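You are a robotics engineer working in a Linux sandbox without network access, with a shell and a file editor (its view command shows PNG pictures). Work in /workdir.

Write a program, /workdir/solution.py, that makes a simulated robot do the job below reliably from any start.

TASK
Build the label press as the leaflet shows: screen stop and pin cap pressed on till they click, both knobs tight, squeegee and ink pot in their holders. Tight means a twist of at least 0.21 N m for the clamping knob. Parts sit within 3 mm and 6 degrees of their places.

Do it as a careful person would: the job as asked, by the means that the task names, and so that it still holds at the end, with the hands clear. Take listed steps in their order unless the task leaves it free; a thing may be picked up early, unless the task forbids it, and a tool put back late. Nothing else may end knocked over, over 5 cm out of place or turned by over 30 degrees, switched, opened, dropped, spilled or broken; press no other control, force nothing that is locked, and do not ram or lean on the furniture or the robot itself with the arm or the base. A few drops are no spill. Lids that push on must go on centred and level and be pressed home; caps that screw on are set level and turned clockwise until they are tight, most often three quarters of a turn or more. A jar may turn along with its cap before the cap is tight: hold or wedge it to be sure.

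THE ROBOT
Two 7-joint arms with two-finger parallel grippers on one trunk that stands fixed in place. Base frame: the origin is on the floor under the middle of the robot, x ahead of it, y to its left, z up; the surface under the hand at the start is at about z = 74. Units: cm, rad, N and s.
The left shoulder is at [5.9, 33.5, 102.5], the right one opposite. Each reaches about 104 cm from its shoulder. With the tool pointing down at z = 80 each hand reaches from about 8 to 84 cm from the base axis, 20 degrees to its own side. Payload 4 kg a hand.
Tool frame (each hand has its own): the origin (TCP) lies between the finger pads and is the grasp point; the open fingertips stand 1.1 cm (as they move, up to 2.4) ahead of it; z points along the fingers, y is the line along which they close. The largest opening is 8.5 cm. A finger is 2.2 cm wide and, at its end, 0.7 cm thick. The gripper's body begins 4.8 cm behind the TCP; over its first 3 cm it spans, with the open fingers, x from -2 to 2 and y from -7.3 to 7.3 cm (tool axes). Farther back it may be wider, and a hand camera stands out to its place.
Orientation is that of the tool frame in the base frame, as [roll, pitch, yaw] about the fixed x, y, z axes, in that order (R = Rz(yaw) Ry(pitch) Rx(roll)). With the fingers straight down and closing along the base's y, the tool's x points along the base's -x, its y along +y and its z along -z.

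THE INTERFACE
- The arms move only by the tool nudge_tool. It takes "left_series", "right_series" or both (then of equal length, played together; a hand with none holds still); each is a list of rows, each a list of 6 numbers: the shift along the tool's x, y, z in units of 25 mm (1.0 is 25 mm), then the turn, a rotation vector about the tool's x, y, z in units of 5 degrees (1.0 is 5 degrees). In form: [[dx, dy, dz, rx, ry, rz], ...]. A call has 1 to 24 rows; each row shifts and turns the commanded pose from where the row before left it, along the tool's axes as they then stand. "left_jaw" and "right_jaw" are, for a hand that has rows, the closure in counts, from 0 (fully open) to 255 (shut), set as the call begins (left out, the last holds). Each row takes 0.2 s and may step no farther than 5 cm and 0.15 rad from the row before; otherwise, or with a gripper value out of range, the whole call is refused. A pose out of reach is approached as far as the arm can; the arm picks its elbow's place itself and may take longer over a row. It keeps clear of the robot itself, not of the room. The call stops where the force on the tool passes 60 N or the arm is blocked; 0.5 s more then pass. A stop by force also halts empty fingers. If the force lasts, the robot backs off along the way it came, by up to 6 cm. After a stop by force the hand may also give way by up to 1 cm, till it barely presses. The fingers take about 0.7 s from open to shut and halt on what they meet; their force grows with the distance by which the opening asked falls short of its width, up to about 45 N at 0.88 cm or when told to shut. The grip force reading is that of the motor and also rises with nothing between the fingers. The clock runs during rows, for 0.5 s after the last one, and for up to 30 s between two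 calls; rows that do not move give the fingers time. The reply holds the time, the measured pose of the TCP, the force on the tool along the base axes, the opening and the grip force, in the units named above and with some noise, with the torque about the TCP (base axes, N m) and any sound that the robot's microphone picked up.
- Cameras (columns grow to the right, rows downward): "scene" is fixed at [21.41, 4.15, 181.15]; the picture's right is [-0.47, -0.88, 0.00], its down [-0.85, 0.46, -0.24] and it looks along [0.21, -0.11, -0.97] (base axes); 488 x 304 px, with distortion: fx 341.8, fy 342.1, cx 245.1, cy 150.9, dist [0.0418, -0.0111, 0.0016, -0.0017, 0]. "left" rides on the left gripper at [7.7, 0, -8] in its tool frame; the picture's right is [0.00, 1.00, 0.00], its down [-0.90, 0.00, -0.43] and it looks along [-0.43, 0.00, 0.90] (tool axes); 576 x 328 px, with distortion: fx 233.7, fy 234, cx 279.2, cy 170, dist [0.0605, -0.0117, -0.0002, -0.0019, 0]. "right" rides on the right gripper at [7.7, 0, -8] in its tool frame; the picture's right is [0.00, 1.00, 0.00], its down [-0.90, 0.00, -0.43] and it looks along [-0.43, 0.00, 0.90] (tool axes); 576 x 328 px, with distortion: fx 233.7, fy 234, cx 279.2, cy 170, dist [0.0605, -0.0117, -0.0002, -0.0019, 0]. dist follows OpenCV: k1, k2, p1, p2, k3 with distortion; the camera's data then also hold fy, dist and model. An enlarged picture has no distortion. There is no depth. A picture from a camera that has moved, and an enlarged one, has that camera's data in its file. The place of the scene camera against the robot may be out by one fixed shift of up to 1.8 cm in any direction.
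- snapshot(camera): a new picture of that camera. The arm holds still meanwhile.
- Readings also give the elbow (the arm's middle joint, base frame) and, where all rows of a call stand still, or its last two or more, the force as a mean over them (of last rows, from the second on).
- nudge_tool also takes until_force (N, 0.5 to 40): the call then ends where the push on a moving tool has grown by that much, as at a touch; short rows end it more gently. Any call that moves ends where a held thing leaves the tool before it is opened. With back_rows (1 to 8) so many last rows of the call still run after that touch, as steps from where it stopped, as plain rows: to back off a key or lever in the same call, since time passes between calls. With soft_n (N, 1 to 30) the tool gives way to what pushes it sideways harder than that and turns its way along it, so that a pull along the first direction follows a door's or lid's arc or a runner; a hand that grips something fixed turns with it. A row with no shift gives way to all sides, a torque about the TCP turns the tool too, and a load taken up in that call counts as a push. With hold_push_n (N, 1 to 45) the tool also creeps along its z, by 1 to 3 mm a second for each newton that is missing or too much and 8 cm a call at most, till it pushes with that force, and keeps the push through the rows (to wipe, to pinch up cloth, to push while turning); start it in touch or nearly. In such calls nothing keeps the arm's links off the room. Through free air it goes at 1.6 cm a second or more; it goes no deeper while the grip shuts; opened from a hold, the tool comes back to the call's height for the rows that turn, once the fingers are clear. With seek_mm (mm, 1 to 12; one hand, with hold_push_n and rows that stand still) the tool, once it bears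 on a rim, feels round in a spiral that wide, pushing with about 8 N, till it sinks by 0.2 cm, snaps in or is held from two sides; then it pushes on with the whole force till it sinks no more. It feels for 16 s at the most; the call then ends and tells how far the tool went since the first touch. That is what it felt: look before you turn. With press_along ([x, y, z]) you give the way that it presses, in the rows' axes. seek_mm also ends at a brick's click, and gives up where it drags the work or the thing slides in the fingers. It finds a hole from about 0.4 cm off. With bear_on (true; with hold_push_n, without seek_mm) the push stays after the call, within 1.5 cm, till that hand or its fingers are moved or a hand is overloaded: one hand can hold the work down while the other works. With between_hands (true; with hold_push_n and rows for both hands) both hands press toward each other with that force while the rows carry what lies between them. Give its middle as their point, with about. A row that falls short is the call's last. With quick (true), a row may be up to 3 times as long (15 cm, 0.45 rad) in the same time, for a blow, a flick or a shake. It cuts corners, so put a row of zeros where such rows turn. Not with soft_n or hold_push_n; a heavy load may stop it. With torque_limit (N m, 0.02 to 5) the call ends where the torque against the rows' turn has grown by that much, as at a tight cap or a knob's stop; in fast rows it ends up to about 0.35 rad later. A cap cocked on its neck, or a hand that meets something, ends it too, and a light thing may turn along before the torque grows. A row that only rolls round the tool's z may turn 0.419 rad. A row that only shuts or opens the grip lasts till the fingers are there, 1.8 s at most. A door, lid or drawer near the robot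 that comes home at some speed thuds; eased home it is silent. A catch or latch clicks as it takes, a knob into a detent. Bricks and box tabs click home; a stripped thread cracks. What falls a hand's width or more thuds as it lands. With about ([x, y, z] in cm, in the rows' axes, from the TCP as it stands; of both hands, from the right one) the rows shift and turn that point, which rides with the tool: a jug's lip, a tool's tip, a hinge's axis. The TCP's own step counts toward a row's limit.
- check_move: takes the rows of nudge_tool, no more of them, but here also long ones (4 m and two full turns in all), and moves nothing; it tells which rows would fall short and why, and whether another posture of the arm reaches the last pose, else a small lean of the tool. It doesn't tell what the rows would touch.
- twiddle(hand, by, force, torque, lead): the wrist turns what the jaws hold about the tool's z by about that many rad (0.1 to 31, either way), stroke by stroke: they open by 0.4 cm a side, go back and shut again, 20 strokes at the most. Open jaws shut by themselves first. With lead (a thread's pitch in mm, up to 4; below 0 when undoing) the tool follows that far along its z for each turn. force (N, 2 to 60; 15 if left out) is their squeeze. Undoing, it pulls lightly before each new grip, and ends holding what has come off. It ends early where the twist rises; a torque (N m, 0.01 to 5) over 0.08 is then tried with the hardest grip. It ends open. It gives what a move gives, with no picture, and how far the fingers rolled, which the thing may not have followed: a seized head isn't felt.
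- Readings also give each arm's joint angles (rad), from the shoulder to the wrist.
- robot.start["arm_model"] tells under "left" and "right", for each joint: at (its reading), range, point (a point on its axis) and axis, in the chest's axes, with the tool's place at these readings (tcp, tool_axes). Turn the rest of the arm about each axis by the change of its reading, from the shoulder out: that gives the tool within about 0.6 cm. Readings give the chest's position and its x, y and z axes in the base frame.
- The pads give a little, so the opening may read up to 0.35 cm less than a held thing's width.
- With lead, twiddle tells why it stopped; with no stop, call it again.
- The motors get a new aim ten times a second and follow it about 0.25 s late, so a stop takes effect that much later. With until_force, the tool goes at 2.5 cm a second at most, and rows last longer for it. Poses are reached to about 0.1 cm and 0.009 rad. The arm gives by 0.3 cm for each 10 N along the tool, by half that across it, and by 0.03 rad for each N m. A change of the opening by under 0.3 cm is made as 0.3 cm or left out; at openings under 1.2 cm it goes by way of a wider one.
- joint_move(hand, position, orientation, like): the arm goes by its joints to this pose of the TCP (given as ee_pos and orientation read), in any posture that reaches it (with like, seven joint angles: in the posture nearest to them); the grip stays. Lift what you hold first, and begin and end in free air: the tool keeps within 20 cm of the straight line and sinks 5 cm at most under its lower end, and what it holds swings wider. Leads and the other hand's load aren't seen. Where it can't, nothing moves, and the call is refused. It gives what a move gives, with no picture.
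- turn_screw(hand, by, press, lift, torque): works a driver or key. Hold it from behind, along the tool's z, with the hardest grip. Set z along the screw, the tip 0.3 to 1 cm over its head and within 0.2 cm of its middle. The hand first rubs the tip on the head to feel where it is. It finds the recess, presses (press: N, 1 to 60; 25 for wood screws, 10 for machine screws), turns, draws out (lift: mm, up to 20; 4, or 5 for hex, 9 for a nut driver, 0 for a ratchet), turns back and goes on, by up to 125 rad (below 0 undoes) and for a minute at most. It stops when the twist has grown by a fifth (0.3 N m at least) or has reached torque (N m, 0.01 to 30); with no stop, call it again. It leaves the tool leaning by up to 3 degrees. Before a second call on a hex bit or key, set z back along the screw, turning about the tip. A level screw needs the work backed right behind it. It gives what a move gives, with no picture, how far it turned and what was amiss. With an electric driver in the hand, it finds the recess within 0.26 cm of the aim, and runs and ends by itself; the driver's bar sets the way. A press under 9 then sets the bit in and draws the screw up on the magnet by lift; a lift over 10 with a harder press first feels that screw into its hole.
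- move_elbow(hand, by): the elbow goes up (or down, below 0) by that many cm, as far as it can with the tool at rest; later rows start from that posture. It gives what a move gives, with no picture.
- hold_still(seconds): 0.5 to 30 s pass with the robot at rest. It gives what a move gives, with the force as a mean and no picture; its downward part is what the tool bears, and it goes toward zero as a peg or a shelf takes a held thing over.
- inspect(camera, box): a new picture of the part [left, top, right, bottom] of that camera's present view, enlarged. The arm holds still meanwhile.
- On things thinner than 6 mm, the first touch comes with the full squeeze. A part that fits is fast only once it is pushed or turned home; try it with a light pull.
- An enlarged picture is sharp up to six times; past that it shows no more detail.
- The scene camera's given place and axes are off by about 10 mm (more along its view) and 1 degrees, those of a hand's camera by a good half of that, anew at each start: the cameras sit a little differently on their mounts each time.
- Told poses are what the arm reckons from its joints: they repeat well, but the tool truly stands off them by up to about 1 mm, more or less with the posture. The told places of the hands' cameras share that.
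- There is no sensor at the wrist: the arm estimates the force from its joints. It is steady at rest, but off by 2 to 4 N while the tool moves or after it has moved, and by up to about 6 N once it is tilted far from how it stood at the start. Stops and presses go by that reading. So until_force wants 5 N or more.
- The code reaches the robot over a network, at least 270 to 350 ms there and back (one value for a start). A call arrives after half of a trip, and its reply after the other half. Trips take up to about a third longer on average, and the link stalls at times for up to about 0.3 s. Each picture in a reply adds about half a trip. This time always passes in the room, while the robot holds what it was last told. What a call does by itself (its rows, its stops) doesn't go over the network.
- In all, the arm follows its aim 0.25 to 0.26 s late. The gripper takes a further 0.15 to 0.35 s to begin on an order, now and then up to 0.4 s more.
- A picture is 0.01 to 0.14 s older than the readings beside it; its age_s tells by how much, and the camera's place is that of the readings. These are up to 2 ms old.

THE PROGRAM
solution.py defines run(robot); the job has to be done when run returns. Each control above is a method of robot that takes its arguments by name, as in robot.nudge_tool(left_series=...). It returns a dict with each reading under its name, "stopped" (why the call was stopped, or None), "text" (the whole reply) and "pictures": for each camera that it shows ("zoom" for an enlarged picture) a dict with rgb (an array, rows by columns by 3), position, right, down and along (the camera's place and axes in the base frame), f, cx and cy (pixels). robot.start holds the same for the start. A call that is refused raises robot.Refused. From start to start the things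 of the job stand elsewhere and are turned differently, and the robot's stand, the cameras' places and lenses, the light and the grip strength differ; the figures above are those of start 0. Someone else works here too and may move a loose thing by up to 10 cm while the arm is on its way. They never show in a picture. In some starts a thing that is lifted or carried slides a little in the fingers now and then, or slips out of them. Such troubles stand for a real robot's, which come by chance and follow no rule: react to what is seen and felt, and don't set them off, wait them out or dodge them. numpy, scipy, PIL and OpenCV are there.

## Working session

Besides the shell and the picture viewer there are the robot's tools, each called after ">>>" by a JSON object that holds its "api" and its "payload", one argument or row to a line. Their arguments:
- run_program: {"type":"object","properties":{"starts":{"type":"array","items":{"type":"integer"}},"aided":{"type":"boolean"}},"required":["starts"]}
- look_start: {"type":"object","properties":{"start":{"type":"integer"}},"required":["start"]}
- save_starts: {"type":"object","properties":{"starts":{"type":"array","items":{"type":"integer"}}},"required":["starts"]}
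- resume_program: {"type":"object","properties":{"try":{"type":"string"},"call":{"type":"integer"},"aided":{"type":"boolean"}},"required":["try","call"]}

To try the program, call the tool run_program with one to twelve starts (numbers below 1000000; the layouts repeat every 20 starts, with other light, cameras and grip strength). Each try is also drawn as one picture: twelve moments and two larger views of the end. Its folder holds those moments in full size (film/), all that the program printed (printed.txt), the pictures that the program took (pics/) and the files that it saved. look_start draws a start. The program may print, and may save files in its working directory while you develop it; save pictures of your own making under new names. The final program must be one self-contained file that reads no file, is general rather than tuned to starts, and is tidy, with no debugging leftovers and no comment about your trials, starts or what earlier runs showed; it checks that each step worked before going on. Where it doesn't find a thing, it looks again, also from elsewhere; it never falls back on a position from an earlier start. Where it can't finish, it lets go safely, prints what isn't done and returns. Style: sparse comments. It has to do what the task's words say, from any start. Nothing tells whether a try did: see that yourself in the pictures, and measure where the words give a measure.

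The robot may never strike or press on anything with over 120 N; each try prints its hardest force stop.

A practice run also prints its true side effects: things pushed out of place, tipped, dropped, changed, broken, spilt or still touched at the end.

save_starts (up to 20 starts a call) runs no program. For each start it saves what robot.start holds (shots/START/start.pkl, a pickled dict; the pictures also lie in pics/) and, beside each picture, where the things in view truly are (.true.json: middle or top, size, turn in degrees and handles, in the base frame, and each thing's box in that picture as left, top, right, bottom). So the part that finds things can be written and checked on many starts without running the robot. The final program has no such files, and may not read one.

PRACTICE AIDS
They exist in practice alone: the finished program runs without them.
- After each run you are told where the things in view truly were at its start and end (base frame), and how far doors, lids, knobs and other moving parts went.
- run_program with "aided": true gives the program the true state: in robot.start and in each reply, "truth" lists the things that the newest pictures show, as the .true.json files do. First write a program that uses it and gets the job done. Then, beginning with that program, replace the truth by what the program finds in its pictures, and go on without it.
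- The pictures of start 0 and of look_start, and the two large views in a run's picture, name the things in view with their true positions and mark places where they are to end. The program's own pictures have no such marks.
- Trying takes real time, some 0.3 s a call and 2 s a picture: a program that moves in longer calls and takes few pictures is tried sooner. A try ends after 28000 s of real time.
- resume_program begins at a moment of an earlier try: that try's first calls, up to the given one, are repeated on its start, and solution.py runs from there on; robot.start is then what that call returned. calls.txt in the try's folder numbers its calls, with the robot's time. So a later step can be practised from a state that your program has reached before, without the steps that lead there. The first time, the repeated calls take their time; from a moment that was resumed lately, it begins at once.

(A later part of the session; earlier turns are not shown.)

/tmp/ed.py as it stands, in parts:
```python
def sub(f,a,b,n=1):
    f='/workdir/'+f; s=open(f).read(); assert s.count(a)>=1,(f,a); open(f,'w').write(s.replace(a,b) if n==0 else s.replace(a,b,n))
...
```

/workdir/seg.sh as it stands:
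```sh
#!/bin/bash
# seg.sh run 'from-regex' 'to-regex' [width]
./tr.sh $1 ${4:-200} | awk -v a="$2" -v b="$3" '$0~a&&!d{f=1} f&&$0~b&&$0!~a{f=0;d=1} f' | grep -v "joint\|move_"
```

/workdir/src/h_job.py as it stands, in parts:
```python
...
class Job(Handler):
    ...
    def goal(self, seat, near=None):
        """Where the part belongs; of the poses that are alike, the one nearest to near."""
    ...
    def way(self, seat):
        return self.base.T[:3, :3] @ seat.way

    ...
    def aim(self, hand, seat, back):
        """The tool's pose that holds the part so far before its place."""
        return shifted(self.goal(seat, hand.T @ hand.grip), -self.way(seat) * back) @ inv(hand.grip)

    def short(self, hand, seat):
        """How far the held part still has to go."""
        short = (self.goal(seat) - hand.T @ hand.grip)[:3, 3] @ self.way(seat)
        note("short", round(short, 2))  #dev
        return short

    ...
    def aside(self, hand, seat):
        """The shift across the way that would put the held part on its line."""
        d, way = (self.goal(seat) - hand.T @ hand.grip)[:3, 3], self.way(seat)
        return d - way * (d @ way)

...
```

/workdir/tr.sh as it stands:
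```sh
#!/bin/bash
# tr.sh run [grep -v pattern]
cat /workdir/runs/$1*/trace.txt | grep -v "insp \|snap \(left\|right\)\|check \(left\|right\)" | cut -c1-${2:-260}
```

```bash
cd /workdir && cat > /tmp/p.py <<'EOF'
exec(open('/tmp/ed.py').read())
f='src/h_job.py'
sub(f,'''        short = (self.goal(seat) - hand.T @ hand.grip)[:3, 3] @ self.way(seat)
''','''        short = (self.aim(hand, seat, 0) @ hand.grip - hand.T @ hand.grip)[:3, 3] @ self.way(seat)
''')
sub(f,"d, way = (self.goal(seat) - hand.T @ hand.grip)[:3, 3], self.way(seat)","d, way = (self.aim(hand, seat, 0) @ hand.grip - hand.T @ hand.grip)[:3, 3], self.way(seat)")
EOF
python3 /tmp/p.py; ./seg.sh 026_start212 'clear way' 'plan' 170 | head -40; ./tr.sh 026_start205 200 | awk '/clear way/{f=1} f' | head -70
```

```text
clear way 3.0
 # 178 315.0 nudge l13 [45.6, -22.93, 86.74] F[2.4, -1.3, -1.7] w8.52 {'left_jaw': 0} 
 # 180 321.4 nudge l7 [27.11, 3.25, 106.95] F[2.8, -0.5, -3.3] w8.52 
 # 183 330.9 nudge l4 [45.63, -23.04, 87.12] F[1.6, -0.5, -0.1] w8.52 {'left_jaw': 0} 
register [-0.069 0.066 0.025 -0.002 -0.005 0. ] 0.68 439
 # 186 336.0 nudge l6 [45.55, -22.85, 78.89] F[1.5, -1.6, -2.0] w8.52 {'until_force': 9} 
 # 187 338.0 nudge l1 [45.52, -22.85, 78.95] F[1.7, -1.5, -2.4] w6.0 {'left_jaw': 255} 
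 # 188 341.8 nudge l15 [43.48, -22.77, 78.97] F[17.6, 2.2, -5.0] w6.0 
 # 189 343.7 nudge l1 [43.49, -22.76, 78.97] F[2.0, -0.4, -1.8] w8.47 {'left_jaw': 0} 
 # 190 345.4 nudge l4 [42.08, -23.27, 86.97] F[1.4, -0.3, -2.0] w8.47 
 # 192 351.0 nudge l18 [34.06, 59.85, 105.9] F[2.3, 0.4, -2.9] w8.47 
 # 196 359.8 nudge r1 [39.08, -16.82, 107.82] F[2.1, -1.1, -1.8] w8.52 {'right_jaw': 0} 
base again [-0.04 0.33 0. -0. -0. -0.01] 0.71
clear way 0.75
 # 202 371.4 nudge r3 [43.51, -22.8, 87.03] F[1.9, -1.1, -1.3] w8.52 {'right_jaw': 0} 
register [-0.024 0.038 0.02 -0.002 0.001 0. ] 0.63 444
 # 205 376.5 nudge r6 [43.42, -22.87, 79.02] F[1.5, 0.6, -1.7] w8.52 {'until_force': 9} 
 # 206 378.7 nudge r1 [43.52, -22.85, 79.06] F[4.4, 3.6, -1.1] w6.0 {'right_jaw': 255} 
 # 207 380.9 nudge r7 [43.26, -22.91, 79.07] F[15.1, 3.9, -2.3] w6.0 
 # 208 383.3 nudge r1 [43.24, -22.92, 79.07] F[3.2, 1.4, -2.4] w8.52 {'right_jaw': 0} 
 # 209 384.9 nudge r4 [42.57, -23.03, 87.06] F[1.5, 0.4, -1.0] w8.52 
 # 212 388.7 nudge r11 [38.8, -16.52, 107.81] F[1.0, 1.2, -1.7] w8.52 {'right_jaw': 0} 
base again [ 0.06 -0.04 0.01 -0. -0. -0.01] 0.71
clear way 0.25
 # 218 397.0 nudge r3 [43.35, -22.83, 87.07] F[0.2, 0.4, -1.0] w8.52 {'right_jaw': 0} 
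register [ 0.003 0.013 0.032 -0.002 0.001 0. ] 0.63 444
 # 221 402.2 nudge r6 [43.31, -22.86, 79.01] F[2.0, 1.4, -1.3] w8.52 {'until_force': 9} 
 # 222 404.3 nudge r1 [43.26, -22.87, 79.05] F[0.5, 1.1, -1.4] w6.0 {'right_jaw': 255} 
 # 223 406.2 nudge r5 [43.25, -22.86, 79.04] F[9.5, 1.6, -0.6] w6.0 
 # 224 408.5 nudge r1 [43.24, -22.86, 79.04] F[1.9, 0.4, -0.8] w8.52 {'right_jaw': 0} 
 # 225 410.3 nudge r4 [42.79, -22.94, 87.03] F[1.8, 2.0, -1.5] w8.52 
 # 228 414.3 nudge r11 [38.8, -16.61, 107.76] F[1.1, 0.1, -1.2] w8.52 {'right_jaw': 0} 
base again [ 0.08 -0.01 -0. -0. -0. -0. ] 0.71
CHECKPOINT 230
clear way 0.0
CHECKPOINT 154
plan screen stop False [60 62] [72 64] [1.43 1.43]
 # 156 310.9 nudge r6 [33.98, -59.9, 106.02] F[0.0, -1.4, 0.3] w8.53 
 # 157 315.9 joint l0 [32.81, -3.31, 100.92] F[-0.2, 0.2, 1.7] w8.53 
 # 159 318.1 nudge l5 [32.86, -3.27, 83.8] F[0.6, -0.5, 1.3] w8.53 {'left_jaw': 0} 
relook screen stop [-0.08 0.31 -0. -0. -0. 0.01] 0.53 0.83
 # 162 321.0 nudge l3 [32.8, -2.97, 79.81] F[-0.5, 0.3, 1.1] w4.33 {'left_jaw': 126} 
 # 163 323.1 nudge l1 [32.81, -2.98, 76.69] F[0.8, 0.8, 1.0] w4.33 {'until_force': 9} 
 # 164 324.6 nudge l1 [32.81, -2.99, 76.71] F[0.9, 0.7, 1.0] w1.88 {'left_jaw': 255} 
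 # 165 326.1 nudge l3 [32.79, -2.96, 78.81] F[0.7, -0.2, -1.0] w1.88 
 # 166 327.6 nudge l3 [32.82, -2.93, 83.86] F[0.5, -0.6, 1.4] w1.88 
regard screen stop (([-0.12, -0. , -0.04, 0. , -0. , 0. ]), 0.73, 0.99) (([-0.25, -0. , 0.12, 0. , -0. , 0. ]), 0.72, 0.96)
 # 168 330.2 nudge l4 [32.92, -2.96, 101.07] F[1.1, 0.6, 0.5] w1.88 
 # REFUSED joint_move it found no way there; nothing moved
 # REFUSED joint_move it found no way there; nothing moved
 # 169 332.7 nudge l3 [27.49, 4.4, 107.0] F[-0.2, -0.1, 0.5] w1.88 
 # REFUSED joint_move it found no way there; nothing moved
 # REFUSED joint_move it found no way there; nothing moved
PRINT the left arm can't get there
CHECKPOINT 169
 # 170 335.9 nudge l4 [27.5, 4.37, 111.04] F[-0.2, -0.2, -0.1] w1.88 {'until_force': 15} 
 # 172 339.0 nudge l8 [30.44, -5.55, 79.54] F[0.3, 0.1, 0.5] w1.88 
regard screen stop (([-0., -0., -0., 0., 0., 0.]), 0.73, 0.99) (([-0., -0., -0., 0., 0., 0.]), 0.72, 0.99)
 # 175 341.4 nudge l2 [30.35, -5.52, 77.48] F[0.9, 0.3, 0.3] w1.88 
 # 176 343.3 nudge l5 [30.39, -5.62, 76.71] F[0.9, 0.6, 6.6] w1.88 {'until_force': 6} 
 # 177 345.1 nudge l1 [30.39, -5.63, 76.71] F[1.4, -0.2, 2.2] w3.0 {'left_jaw': 164} 
 # 178 346.6 nudge l3 [30.4, -5.6, 78.43] F[-1.2, 1.3, 0.9] w3.0 
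 # 179 347.9 nudge l2 [30.37, -5.53, 83.48] F[0.3, 0.3, 1.0] w3.0 
plan screen stop False [58 58] [72 64] [1.73 2.16]
 # 181 350.8 nudge l3 [30.37, -5.63, 83.61] F[0.6, -0.3, 1.7] w8.53 {'left_jaw': 0} 
relook screen stop [ 0.46 -0.07 -0. -0. -0. -0. ] 0.54 0.85
 # 184 353.3 nudge l3 [30.84, -5.52, 79.74] F[1.8, -1.2, 0.8] w4.33 {'left_jaw': 126} 
 # 185 355.4 nudge l1 [30.81, -5.5, 76.7] F[1.0, 0.1, 0.9] w4.33 {'until_force': 9} 
 # 186 357.6 nudge l1 [30.8, -5.54, 76.69] F[1.0, 0.1, 1.3] w1.88 {'left_jaw': 255} 
 # 187 358.8 nudge l2 [30.82, -5.55, 78.67] F[1.4, 0.0, 0.9] w1.88 
 # 188 360.1 nudge l2 [30.83, -5.52, 83.7] F[0.8, 0.5, -0.2] w1.88 
regard screen stop (([-0.06, 0.01, -0.03, 0. , -0.02, 0. ]), 0.21, 0.47) (([ 0.13, -0.01, -0.44, 0. , 0.02, 0. ]), 0.7, 0.93)
 # 190 362.7 nudge l4 [30.84, -5.5, 101.1] F[0.2, -0.6, 0.5] w1.88 
 # REFUSED joint_move it found no way there; nothing moved
 # REFUSED joint_move it found no way there; nothing moved
 # 191 364.9 nudge l3 [25.45, 3.06, 106.99] F[0.5, -1.1, 0.6] w1.88 
 # REFUSED joint_move it found no way there; nothing moved
 # REFUSED joint_move it found no way there; nothing moved
PRINT the left arm can't get there
CHECKPOINT 191
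 # 192 368.4 nudge l4 [25.42, 3.03, 110.99] F[0.2, -0.2, 0.7] w1.88 {'until_force': 15} 
 # 193 382.9 nudge l23 [25.49, 3.05, 78.67] F[0.3, -0.6, 1.8] w1.88 {'until_force': 6} stopped in row 23 (left hand): TOUCH
 # 194 384.4 nudge l1 [25.49, 3.06, 78.67] F[0.3, -0.2, 1.1] w3.08 {'left_jaw': 164} 
 # 195 385.9 nudge l3 [25.5, 3.07, 80.67] F[0.2, -0.4, 1.1] w3.08 
 # 196 387.4 nudge l3 [25.48, 3.06, 85.64] F[0.5, 0.2, -0.2] w3.08 
hint [25.1 5.1 77. ]
 # 199 392.7 nudge l13 [21.58, 5.13, 97.41] F[-1.5, 0.5, -0.2] w8.53 {'left_jaw': 0} 
 # 203 396.9 nudge l7 [23.12, 8.04, 100.23] F[-1.5, -0.1, -0.2] w8.53 {'left_jaw': 0} 
 # 207 403.8 joint l0 [11.18, 4.14, 100.97] F[0.4, 1.5, -0.5] w8.53 
 # 209 405.3 nudge l1 [11.23, 4.12, 96.24] F[-1.9, 2.1, -0.9] w8.53 {'left_jaw': 0} 
 # 215 411.9 nudge l14 [33.74, 16.76, 95.52] F[-1.1, 0.1, 0.8] w8.53 {'left_jaw': 0} 
 # 216 414.8 move_ l0 [33.77, 16.76, 95.62] F[-0.8, -0.5, 1.0] w8.53 {'by': 23.7} 
places (([16.1, 5.1, 75.1]), 0.26) (([16.1, 22.5, 75.1]), 0.21) (([16.1, 17.1, 75.1]), 0.18) (([16.1, -3.3, 75.1]), 0.18)
 # 225 421.7 nudge l5 [22.96, 10.72, 84.19] F[-0.5, -1.6, 2.4] w8.53 {'left_jaw': 0} 
 # 226 423.4 nudge l4 [22.91, 10.77, 101.01] F[0.3, -1.5, 1.4] w8.53 
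 # 227 430.1 joint l0 [22.95, 10.72, 100.95] F[-0.2, -0.3, 2.9] w8.53 
 # 229 432.4 nudge l5 [22.9, 10.65, 84.31] F[-0.6, 0.2, 2.6] w8.53 {'left_jaw': 0} 
 # 232 439.1 nudge l24 [33.94, 60.03, 106.06] F[0.1, -1.6, 1.0] w8.53 
 # 234 444.8 joint r0 [15.7, 3.83, 101.04] F[-0.3, -1.8, 2.3] w8.53 
 # 236 446.6 nudge r3 [15.74, 3.74, 87.7] F[0.0, -1.7, 0.3] w8.53 {'right_jaw': 0} 
hunt screen stop [18.03 -2.01 77.05] [-0.08 0.31 -0.95] 0.31 0.13
 # 239 454.2 nudge r15 [34.06, -59.89, 106.06] F[-2.6, -0.1, 0.3] w8.53 
 # 241 464.7 joint l0 [7.91, 19.24, 100.99] F[-0.3, 1.7, 0.3] w8.53 
 # 243 467.0 nudge l5 [7.99, 19.23, 84.25] F[-1.1, 1.6, 0.9] w8.53 {'left_jaw': 0} 
```

```bash
cd /workdir && wc -l src/* && cat build.sh res.sh && ls runs | tail -15
```

```text
   200 src/a_geom.py
   217 src/b_models.py
   252 src/c_fit.py
   354 src/c_hunt.py
   375 src/d_hand.py
   148 src/e_plan.py
   334 src/f_scene.py
   148 src/g_move.py
   537 src/h_job.py
  2565 total
#!/bin/bash
# build.sh dev [extra files] | final
cd /workdir
if [ "$1" = final ]; then cat src/*.py | grep -v '#dev$' > solution.py
else shift; cat src/*.py "$@" dev/rec.py > solution.py; fi
python3 -m py_compile solution.py && wc -l solution.py
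#!/bin/bash
# res.sh [extra files]: resumes from whichever saved state fits robot.start
cd /workdir; echo "RESUME=True" > /tmp/resume.py; ./build.sh dev /tmp/resume.py "$@"
025_start149
025_start150
025_start152
026_start200
026_start201
026_start202
026_start203
026_start204
026_start205
026_start206
026_start207
026_start208
026_start209
026_start210
026_start212
```

```bash
cd /workdir && cat src/h_job.py
```

```text
# ---------------------------------------------------------------- the job

class Seat:
    """A part's place on the base, the way that it goes in and how deep. A free part may stand at any turn."""

    def __init__(self, kind, place, depth, way=-Z, on_head=False, free=False, drop=0.0, slack=0.45):
        self.kind, self.place, self.depth, self.way = kind, frame(place), depth, way
        self.on_head, self.free, self.drop, self.slack = on_head, free, drop, slack
        self.thing, self.done = None, False

    def allows(self, off):
        along = off[:3] @ self.way
        return abs(along) < self.slack and norm(off[:3] - along * self.way) < 0.45 and norm(off[3:]) < 0.1


HEAD_PLACE = frame((0, HINGE_Y, 5.3))


def seats():
    return [Seat(STOP, (0, -10.7, PLATE), 1.6, free=True), Seat(POST, (0, -3.2, PLATE), 1.8), Seat(PLATEN, (0, -3.2, 3.8), 1.0),
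            *(Seat(BLOCK, (x, HINGE_Y, PLATE), 1.8) for x in (-5.35, 5.35)), Seat(HEAD, HEAD_PLACE[:3, 3], 2.9),
            Seat(PIN, (-6.22, HINGE_Y, HINGE_Z), 13.65, X, free=True, slack=3.4),
            Seat(CAP, (6.25, HINGE_Y, HINGE_Z), 1.3, -X, free=True, slack=0.7),
            Seat(SCREEN, (0, -1.6, 6.1), 2.6, on_head=True), Seat(BAR, (0, 7, 6.5), 2.2, on_head=True, drop=0.5),
            *(Seat(KNOB, (x, 7, 7.6), 1.1, on_head=True, free=True, drop=0.45, slack=0.85) for x in (-3, 3)),
            Seat(POT, (8.9, -5, PLATE), 1.2, free=True), Seat(SQUEEGEE, (-9.3, -5, PLATE), 3.0)]


class Job(Handler):
    def __init__(self, robot):
        super().__init__(robot)
        self.seats, self.tried, self.failures = seats(), None, []

    def seat(self, kind):
        return next(seat for seat in self.seats if seat.kind is kind)

    def part(self, kind):
        return self.seat(kind).thing

    def goal(self, seat, near=None):
        """Where the part belongs; of the poses that are alike, the one nearest to near."""
        T = (self.part(HEAD).T @ inv(HEAD_PLACE) if seat.on_head else self.base.T) @ seat.place
        if near is None:
            return T
        T = max(T @ seat.kind.alike, key=lambda P: np.trace(P[:3, :3].T @ near[:3, :3]))
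        if seat.free:
            axis = np.abs(seat.way)
            T = T @ spin(axis * (rotvec(T[:3, :3].T @ near[:3, :3]) @ axis))
        return T

    def way(self, seat):
        return self.base.T[:3, :3] @ seat.way

    def register(self, hand, views):
        """Corrects the hand's pose by the look of the base, so that both are known in the same terms."""
        prior = np.array([0.2, 0.2, 0.1, 0.005, 0.005, 0.01])
        fit = settle(BASE.shape, self.base.T, views, prior, (span(0.6), span(0.6), span(0.15, 0.15)), self.bodies([self.base]),
                     frame(views[0].eye))
        note("register", gap(self.base.T, fit.T).round(3), round(fit.support, 2), round(fit.count))  #dev
        if fit.count < 60:
            return
        if fit.support < (0.28 if fit.count > 250 else 0.18):
            raise Shifted("the base is not where it was")
        move = self.base.T @ inv(fit.T)
        hand.offset = move @ hand.offset
        for view in views:
            view.told = move @ view.told
        if fit.support > 0.45 and fit.count > 300:
            hand.usual = hand.usual + (apply(hand.offset, self.base.mid) - self.base.mid - hand.usual) * (0.3, 0.3, 0)

    def follow_head(self, views):
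        """The head has some play on its blocks, and what lies on it goes along."""
        head = self.part(HEAD)
        prior = np.array([0.2, 0.15, 0.03, 0.005, 0.005, 0.01])
        home = self.base.T @ HEAD_PLACE
        fit = settle(head.shape, nudged(home, gap(home, head.T) * (1, 1, 0, 0, 0, 0.5)), views, prior, (span(0.4), span(0.3), [0]),
                     self.near(head.mid, 12, [head, self.base]))
        note("head", gap(HEAD_PLACE, inv(self.base.T) @ fit.T).round(3), round(fit.support, 2), round(fit.count))  #dev
        if fit.count > 60 and fit.support > 0.3:
            move = nudged(home, gap(home, fit.T) * (1, 1, 0, 0, 0, 1)) @ inv(head.T)
            for thing in [head] + [seat.thing for seat in self.seats if seat.on_head and seat.thing]:
                thing.T = move @ thing.T

    def look(self, hand, seat, points, margin=1.5):
        """The whole view and an enlargement of these points, in the base's terms."""
        views = [hand.picture(), hand.picture(points, margin)]
        self.register(hand, views)
        if seat.on_head:
            self.follow_head(views)
        return views

    def aim(self, hand, seat, back):
        """The tool's pose that holds the part so far before its place."""
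        return shifted(self.goal(seat, hand.T @ hand.grip), -self.way(seat) * back) @ inv(hand.grip)

    def short(self, hand, seat):
        """How far the held part still has to go."""
        short = (self.aim(hand, seat, 0) @ hand.grip - hand.T @ hand.grip)[:3, 3] @ self.way(seat)
        note("short", round(short, 2))  #dev
        return short

    def hands_toward(self, way):
        """The hands that can work from this side of the base without crossing the other."""
        return [hand for hand in self.hands if hand.side * way[1] > -0.4]

    def approach(self, seat):
        """The poses that the part passes on its way in."""
        goal, way = self.goal(seat), self.way(seat)
        backs = seat.depth + 2, seat.depth / 2 + 0.5, seat.drop
        return [shifted(goal, -way * backs[0] + Z * 3), *(shifted(goal, -way * back) for back in backs)]

    def handicaps(self, seat):
        """Costs, for each hand and grasp, of being the one that fits the part."""
        fit = self.hands_toward(-self.way(seat))
        costs = np.array([[20 * (hand not in fit) + 3 * max(0, self.failures.count((seat.kind, hand)) - 1)] for hand in self.hands])
        if seat.kind is CAP:
            # The other hand needs room at the far end of the pin.
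            return costs + [0.15 * (apply(G, hand_corners(2.5)[1]) @ seat.way).max() for G in grasps_of(CAP)[0]]
        return costs

    def present(self, seat):
        """Brings a part before its seat."""
        way = self.way(seat)
        plan = self.fetch(seat.kind, self.approach(seat), self.handicaps(seat))
        hand = plan.hand
        home = plan.target @ inv(hand.grip)
        stops = [shifted(home, -way * (seat.depth + 2 - seat.drop))]
        if seat.kind is PIN:
            # From where the pin sets out, its hand's camera does not see the base.
            stops = [shifted(home, Z * 4.5 - way * 2), shifted(stops[0], Z * 3), stops[0]]
        self.tried = plan
        hand.travel(stops[0], then=[*stops[1:], home])
        if stops[1:]:
            self.look(hand, seat, self.base.corners)
            for T in stops[1:]:
                hand.check(hand.line(T))
        return hand

    def line_up(self, hand, seat, helper=None):
        for _ in range(4):
            points = np.r_[hand.load, hand.load + self.way(seat) * 3]
            self.regard(hand, [self.look(eye, seat, points, 1.0)[1] for eye in (helper, hand) if eye])
            tool = self.aim(hand, seat, seat.depth + 0.7)
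            off = apply(tool @ hand.grip, seat.kind.shape.corners) - hand.load
            note("line up", gap(hand.T @ hand.grip, tool @ hand.grip).round(3))  #dev
            if norm(gap(hand.T, tool)[3:]) > 0.6:
                raise Trouble(f"the {seat.kind.name} has turned in the fingers")
            hand.check(hand.line(tool, 1.0))
            if np.linalg.norm(off, axis=1).max() < 0.3:
                return

    def advance(self, hand, seat, back, force):
        """Pushes the part on till it is so far before its place, feeling for the hole where it sticks."""
        for seek in (3, 4, None):
            hand.push(self.aim(hand, seat, back - 0.12), force)
            if self.short(hand, seat) < back + 0.22:
                return True
            if seek is None:
                return False
            hand.bear(self.way(seat), force + 3, seek_mm=seek)
            if self.short(hand, seat) < back + 0.26:
                return True
            hand.offset = shifted(hand.offset, self.aside(hand, seat))

    def aside(self, hand, seat):
        """The shift across the way that would put the held part on its line."""
        d, way = (self.aim(hand, seat, 0) @ hand.grip - hand.T @ hand.grip)[:3, 3], self.way(seat)
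        return d - way * (d @ way)

    def draw_back(self, hand, seat):
        hand.line(shifted(hand.T, -self.way(seat) * max(0.5, seat.depth + 2 - self.short(hand, seat))), 1.0, until_force=25)
        hand.check()

    def insert(self, hand, seat, helper=None, force=9):
        for _ in range(3):
            self.line_up(hand, seat, helper)
            if self.advance(hand, seat, seat.drop, force):
                return
            self.draw_back(hand, seat)
        raise Trouble(f"the {seat.kind.name} does not go in")

    def release(self, hand, seat):
        thing = hand.held
        self.let_go(hand, 0.6)
        thing.T, thing.fitted, seat.thing = self.goal(seat, thing.T), True, thing

    def examine(self, seat, views):
        """How far the part is off its place, in the base's axes; None if the pictures don't show it there."""
        thing = seat.thing
        others = self.near(thing.mid, 10, [thing])
        back = np.arange(0.6 if seat.way[0] else 0, -min(seat.depth, 3) - 0.3, -0.12)
        reach = [span(0.24, 0.12) if k == 0 else k * back for k in (self.way(seat) @ thing.T[:3, :3]).round()]
        turns = [spin(Z * a) for a in np.radians(range(0, 72, 8))] if seat.kind is KNOB else [np.eye(4)]
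        fit = settle(thing.shape, thing.T, views, np.array([0.12, 0.12, 0.15, 0.02, 0.02, 0.03]), reach, others, turns=turns)
        colour, shown, _ = Canvas(views[-1], thing.mid, 8).judge(thing.shape, fit.T, others)
        off = gap(inv(self.base.T) @ self.goal(seat, fit.T), inv(self.base.T) @ fit.T)
        note("examine", thing.name, off.round(3), round(fit.support, 2), round(fit.count), round(colour, 2), round(shown, 1))  #dev
        if fit.count < 40 or fit.support < (0.15 if colour > 0.55 and shown > 1 else 0.3):
            return None
        if seat.on_head and fit.support > 0.3 and norm(off[:3]) < 0.5:
            thing.T = nudged(thing.T, gap(thing.T, fit.T) * (1, 1, 0, 0, 0, 1))
        return off

    def offsets(self, seat, hand=None):
        """The part's offset as seen from where the hand stands, then from other sides."""
        if hand:
            hand.set_jaw(OPEN)
            yield self.examine(seat, self.look(hand, seat, seat.thing.corners))
        point = apply(seat.thing.T, seat.kind.pinches[0][0])
        for hand in self.look_round(point, 26, hand):
            yield self.examine(seat, self.look(hand, seat, seat.thing.corners))

    def confirm(self, seat, hand=None):
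        """Looks at a part that has been let go. One that is not in its place counts as loose again."""
        if not any(off is not None and seat.allows(off) for off in self.offsets(seat, hand)):
            self.forget(seat.thing, True)
            seat.thing = None
            raise Trouble(f"the {seat.kind.name} is not in its place")

    def shove(self, seat, short, beyond):
        """Pushes on the end of the pin or of its cap with the shut fingers."""
        way = self.way(seat)
        end = apply(self.goal(seat), (-1.9 if seat.kind is PIN else 2.16, 0, 0))
        hand = min(self.hands_toward(-way), key=lambda hand: norm((end - way * 20 - hand.arm.shoulder)[:2]))
        self.poke(hand, end - way * short, way)
        start = hand.T
        hand.push(shifted(start, way * (2 + short + beyond)), 14)
        hand.line(start, 1.0)
        hand.line(shifted(hand.T, Z * HOVER), 2.5)

    def centre_pin(self):
        """The pin can stand off along its axis, for the blocks can lean."""
        pin, cap, lead = self.seat(PIN), self.seat(CAP), 0.0
        for attempt, within in enumerate((0.16, 0.18, 0.2, 0.28)):
            seen = list(itertools.islice((off[0] for off in self.offsets(pin) if off is not None), 2))
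            off = np.mean(seen) if seen else 0.0
            note("centre pin", np.round(seen, 2))  #dev
            if abs(off) < within or (off > 0 and cap.thing is None):
                return
            if attempt < 3:
                lead = np.clip(lead - 0.8 * off * bool(attempt), -0.5, 0.5)
                self.shove(*((pin, -off, lead) if off < 0 else (cap, off, -lead)))
        raise Trouble("the hinge pin stays off its middle")

    def poke(self, hand, point, way, alone=True):
        """Brings the shut fingers 2 cm before the point, ready to push it along the way."""
        tips = np.array([(x, y, fingertip(0)) for x in (-1.1, 1.1) for y in (-0.7, 0.7)])
        poses, costs = [], []
        for yaw, lean, roll in itertools.product(np.radians(range(0, 360, 30)), np.radians([0, 20, 40, 60]), np.radians(range(0, 360, 90))):
            R = rot(Z * (heading(self.base.T) + yaw)) @ rot(-Y * lean) @ DOWN @ rot(Z * roll)
            reach = tips @ R.T @ way
            if R[:, 2] @ way > -0.01 and abs(R[:, 1] @ way) < 0.6:
                poses.append(frame(point - way * 2 - R @ tips[reach > reach.max() - 0.05].mean(0), R))
                costs.append(2 * abs(R[:, 1] @ way) + abs(lean - (0.35 if abs(way[2]) < 0.5 else 0)))
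        if not self.view_from(hand, poses, np.array(costs), alone, 0.0, 0.3, way * 3):
            raise Trouble("the fingers can't get there to push")

    def watch(self, hand, point, axis):
        """Brings the hand's camera to a low view of the point, across the axis."""
        across = math.atan2(axis[1], axis[0]) + math.pi / 2
        ways = list(itertools.product((22, 30), (0, math.pi), np.radians([0, -25, 25, -45, 45]), np.radians([65, 55, 45]), np.radians([0, 90, 180, 270])))
        poses = [hand.looking(point, distance, across + side + swerve, tilt, roll) for distance, side, swerve, tilt, roll in ways]
        costs = [distance / 30 + 1.5 * abs(swerve) + 2 * (1.2 - tilt) for distance, _, swerve, tilt, _ in ways]
        return self.view_from(hand, poses, np.array(costs), False)

    def fit_plain(self, seat):
        hand = self.present(seat)
        self.insert(hand, seat)
        self.release(hand, seat)
        return hand

    def holds_fast(self, hand, seat):
        """Tries the held part with a light pull."""
        start = hand.T
        fast = bool(hand.push(shifted(start, -self.way(seat) * 1.5), 6)["stopped"])
        if fast:
            hand.line(start, 0.5)
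        return fast

    def fit_stop(self, seat):
        hand, snaps = self.present(seat), self.snaps
        self.insert(hand, seat)
        for force in (22, 32, 42):
            if self.snaps <= snaps:
                hand.bear(-Z, force, 6)
        hand.bear(-Z, 1.5, 5)
        self.short(hand, seat)  #dev
        if self.snaps <= snaps and not self.holds_fast(hand, seat):
            raise Trouble("the screen stop does not click")
        self.release(hand, seat)
        return hand

    def slide_base(self, way, by):
        """Takes the base by its pillar and slides it along."""
        tools = [self.base.T @ frame((0, 6.4, 3.2 + fingertip(6)), rot(Z * yaw) @ DOWN) for yaw in (math.pi / 2, -math.pi / 2)]
        hand = self.stand_over(tools, 8)
        tool = min(tools, key=lambda T: norm(gap(T, hand.T)[3:]))
        self.register(hand, [hand.picture()])
        hand.check(hand.line(tool, 1.5, until_force=9))
        hand.set_jaw(0)
        hand.line(shifted(tool, way * by), 0.3, rest=3)
        hand.set_jaw(OPEN)
        self.move_base(shifted(self.base.T, way * (gap(tool, hand.T)[:3] @ way)))
        hand.line(shifted(hand.T, Z * 8), 2)
        self.find_base_again()

    def pin_has_room(self, by):
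        """Whether the pin could be put in, were the base so much farther along the pin's way."""
        pin, sketch = self.seat(PIN), copy.copy(self)
        sketch.things = [self.base, *(Thing(seat.kind, self.goal(seat)) for seat in self.seats if seat.kind in (BLOCK, HEAD)),
                         *(Thing(LEAFLET, shifted(leaflet.T, -self.way(pin) * by)) for leaflet in self.loose(LEAFLET))]
        planner = Planner(sketch, Thing(PIN, self.goal(pin)))
        return any(planner.options(hand, self.approach(pin), 0.7, 0.02)[0].min() < 3 for hand in self.hands_toward(-self.way(pin)))

    def clear_way(self):
        """Slides the bare base along, should the leaflet stand where the pin has to set out."""
        for spare in (0.5, 0.3, 0.2):
            by = next((by for by in np.arange(0, 9, 0.25) if self.pin_has_room(by - spare)), 0)
            note("clear way", by)  #dev
            if not by:
                return
            self.slide_base(self.way(self.seat(PIN)), by + 0.3)

    def fit_pin(self, seat):
        way, hand = self.way(seat), self.present(seat)
        helper = self.other(hand)
        self.insert(hand, seat, helper if self.watch(helper, self.goal(seat)[:3, 3] - way * 4, way) else None, 12)
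        self.park(helper)
        self.release(hand, seat)
        return hand

    def squeeze(self, hands, way, by, **options):
        """Moves the two hands toward each other, the first along the way, each by so much."""
        n = max(1, round(abs(by) / 0.05)) if by > 0 else 3
        rows = [[[*(sign * way @ hand.T[:3, :3] * by / n / 2.5).tolist(), 0, 0, 0]] * n for hand, sign in zip(hands, (1, -1))]
        self.call("nudge_tool", **{f"{hand.name}_series": series for hand, series in zip(hands, rows)}, **options)
        for hand in hands:
            hand.reckon([])
        return np.mean([-sign * way @ hand.reading("force") for hand, sign in zip(hands, (1, -1))])

    def fit_cap(self, seat):
        """The other hand backs the pin while the cap is pressed on."""
        way, hand = self.way(seat), self.present(seat)
        backer, snaps = self.other(hand), self.snaps
        self.poke(backer, apply(self.part(PIN).T, (-1.9, 0, 0)), -way, False)
        backing = shifted(backer.T, -way * 1.95)
        backer.line(backing, 0.25, until_force=7)
        try:
            self.insert(hand, seat)
            force = self.squeeze((hand, backer), way, 0)
            for _ in range(7):
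                if self.snaps <= snaps and force < 36:
                    force = self.squeeze((hand, backer), way, 0.4)
                    note("squeeze", round(force, 1))  #dev
            self.short(hand, seat)  #dev
            for _ in range(4):
                if force > 4:
                    force = self.squeeze((hand, backer), way, -0.035 * force)
                    note("ease", round(force, 1))  #dev
            if self.snaps <= snaps and not self.holds_fast(hand, seat):
                raise Trouble("the pin cap does not click")
            self.release(hand, seat)
            backer.line(backing, 0.25, until_force=10)
        except Trouble:
            if hand.held:
                self.draw_back(hand, seat)
                hand.grip = hand.grip @ END_FOR_END  # it may have been offered with its closed end
            raise
        finally:
            backer.line(shifted(backer.T, way * 2.5), 1.0)
        self.park(backer)
        return hand

    def fit_screen(self, seat):
        hand = self.present(seat)
        self.insert(hand, seat)
        square = self.base.T @ seat.place
        square[2, 3] = (hand.T @ hand.grip)[2, 3]
        hand.push(square @ inv(hand.grip), 7)
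        self.release(hand, seat)
        return hand

    def fit_knob(self, seat):
        hand = self.present(seat)
        self.insert(hand, seat, force=6)
        self.twiddle(hand, 6)
        self.release(hand, seat)
        return hand

    def twiddle(self, hand, angle):
        reply = self.call("twiddle", hand=hand.name, by=angle, torque=0.35, lead=0.8)
        hand.reckon([])
        return reply

    def stand_over(self, tools, rise):
        """Brings a hand to the easiest of these poses, but so much higher."""
        for hand in sorted(self.hands, key=lambda hand: (hand.parked, norm((tools[0][:3, 3] - hand.arm.shoulder)[:2]))):
            costs = np.array([0 if hand.parked else 0.2 * norm(gap(hand.T, T)[3:]) for T in tools])
            if self.view_from(hand, [shifted(T, Z * rise) for T in tools], costs, ahead=-Z * rise):
                return hand
        raise Trouble("neither hand can get over the press")

    def is_tight(self, hand):
        """Whether the knob between the open fingers withstands a twist well over the one that counts as tight."""
        for limit, turn in ((0.45, 0.3), (0.3, 0.6)):
            hand.set_jaw(0)
            if hand.opening < 2.2:
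                raise Trouble("the knob is not between the fingers")
            stopped = hand.play([[0, 0, 0, 0, 0, turn]] * round(3.6 / turn), torque_limit=limit)["stopped"]
            hand.set_jaw(4.6)
            if "torque" in str(stopped):
                return True
        return False

    def tighten(self, seat):
        grasps = [frame((0, 0, 3.6), rot(Z * yaw) @ DOWN) for yaw in np.radians(range(0, 360, 15))]
        hand = self.stand_over([self.goal(seat) @ G for G in grasps], 5)
        grasp = min(grasps, key=lambda G: norm(gap(self.goal(seat) @ G, hand.T)[3:]))
        self.look(hand, seat, self.part(HEAD).corners)
        tool, rolled = self.goal(seat) @ grasp, 0
        hand.check(hand.line(shifted(tool, Z * 2.5), jaw=4.8, rest=2))
        for _ in range(7):
            hand.check(hand.line(tool, 1.0, until_force=12))
            reply = self.twiddle(hand, 16)
            rolled += reply.get("fingers rolled", 12)
            if reply["stopped"] or rolled > 45:
                hand.check(hand.line(tool, 1.0, jaw=4.6, until_force=12))
                if self.is_tight(hand):
                    hand.line(shifted(hand.T, Z * HOVER), 2.5)
                    return hand
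        raise Trouble("the knob does not get tight")

    def square_up(self, seat):
        """The hinge has play. A pinch on the screen's side, where that belongs, brings it to the middle."""
        place, screen = self.base.T @ seat.place, seat.thing
        grasps = [frame((x, y, 0.45 + fingertip(1.6)), rot(Z * yaw) @ DOWN)
                  for x in (5.2, -5.2) for y in (-0.5, -3) for yaw in (math.pi / 2, -math.pi / 2)]
        planner, lead = Planner(self, screen), 0.0
        grasps = [G for G in grasps if planner.room(place @ G, 3.0, 0.2)]
        for attempt in range(4):
            hand = self.stand_over([place @ G for G in grasps], 9)
            views = self.look(hand, seat, screen.corners, 0.5)
            fit = settle(screen.shape, place, views, np.array([0.3, 0.3, 0.05, 0.02, 0.01, 0.05]), (span(0.7), span(0.3), [0]),
                         self.bodies([screen]), turns=[spin(Z * a) for a in span(0.06, 0.015)])
            off = (inv(place) @ fit.T)[0, 3]
            note("square", gap(np.eye(4), inv(place) @ fit.T).round(3), round(fit.support, 2), round(fit.count))  #dev
            if fit.support > 0.25:
                screen.T = nudged(place, gap(place, fit.T) * (1, 1, 0, 0, 0, 1))
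            if fit.support < 0.25 or abs(off) < (0.12, 0.15, 0.18, 0.28)[attempt]:
                return
            if attempt < 3:
                lead = np.clip(lead - off * (0.7 if attempt else 0.2), -0.3, 0.3)
                tool = place @ frame((lead, 0, 0)) @ min(grasps, key=lambda G: norm(gap(shifted(place @ G, Z * 9), hand.T)))
                hand.check(hand.line(shifted(tool, Z * 2.5), jaw=3.4, rest=2))
                hand.check(hand.line(tool, 1.0, until_force=9))
                hand.set_jaw(0)
                hand.set_jaw(3.0)
                hand.line(shifted(hand.T, Z * 4), 2)
        raise Trouble("the screen stays off its middle")

    def fit(self, seat):
        steps = {STOP: self.fit_stop, PIN: self.fit_pin, CAP: self.fit_cap, SCREEN: self.fit_screen, KNOB: self.fit_knob}
        if seat.thing is None:
            self.confirm(seat, steps.get(seat.kind, self.fit_plain)(seat))
        elif seat.kind is not KNOB:
            self.confirm(seat)
        if seat.kind in (PIN, CAP):
            self.centre_pin()
        if seat.kind is KNOB:
            self.confirm(seat, self.tighten(seat))
            if all(other.done for other in self.seats if other.kind is KNOB and other is not seat):
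                self.square_up(self.seat(SCREEN))
                self.centre_pin()

    def recover(self, trouble):
        """Empties the hands. A sort of part that has failed twice is looked at anew, as it may have been mistaken."""
        plan, self.tried = self.tried, None
        for hand in self.hands:
            self.unload(hand)
        if plan:
            self.shun(plan)
            kind = plan.key[0]
            self.failures.append((kind, plan.hand))
            for thing in self.loose(kind) if self.failures.count((kind, plan.hand)) > 1 else ():
                self.forget(thing, True)
        if isinstance(trouble, Shifted):
            self.find_base_again()

    def persist(self, step, *arguments):
        """Tries a step till it works, clearing up between the tries."""
        trouble = None
        for _ in range(7):
            checkpoint(self)  #dev
            try:
                if trouble:
                    self.recover(trouble)
                self.tried = None
                return step(*arguments)
            except Lost:
                raise
            except (Trouble, self.robot.Refused, ValueError, IndexError, np.linalg.LinAlgError, cv2.error) as new:
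                print(new)
                note(_tb.format_exc()) if not isinstance(new, Trouble) else None  #dev
                trouble = new
        raise trouble

    def build(self):
        if not self.surveyed:
            self.persist(self.survey)
            self.persist(self.clear_way)
        for seat in self.seats:
            if not seat.done:
                if seat.kind is SCREEN and self.upset:
                    self.persist(self.fit, self.seat(PLATEN))  # whatever fell may have knocked it off
                self.persist(self.fit, seat)
                seat.done = True

    def stand_clear(self):
        for step, hand in itertools.product((self.unload, self.park), self.hands):
            try:
                step(hand)
            except (Trouble, self.robot.Refused) as trouble:
                print(trouble)


def run(robot):
    job = Job(robot)
    try:
        job.build()
    except Exception as trouble:
        print("Stopping:", trouble)
        note(_tb.format_exc())  #dev
    job.stand_clear()
    left = [seat.kind.name for seat in job.seats if not seat.done]
    print("Not done: " + ", ".join(left) if left else "The press is built.")
```

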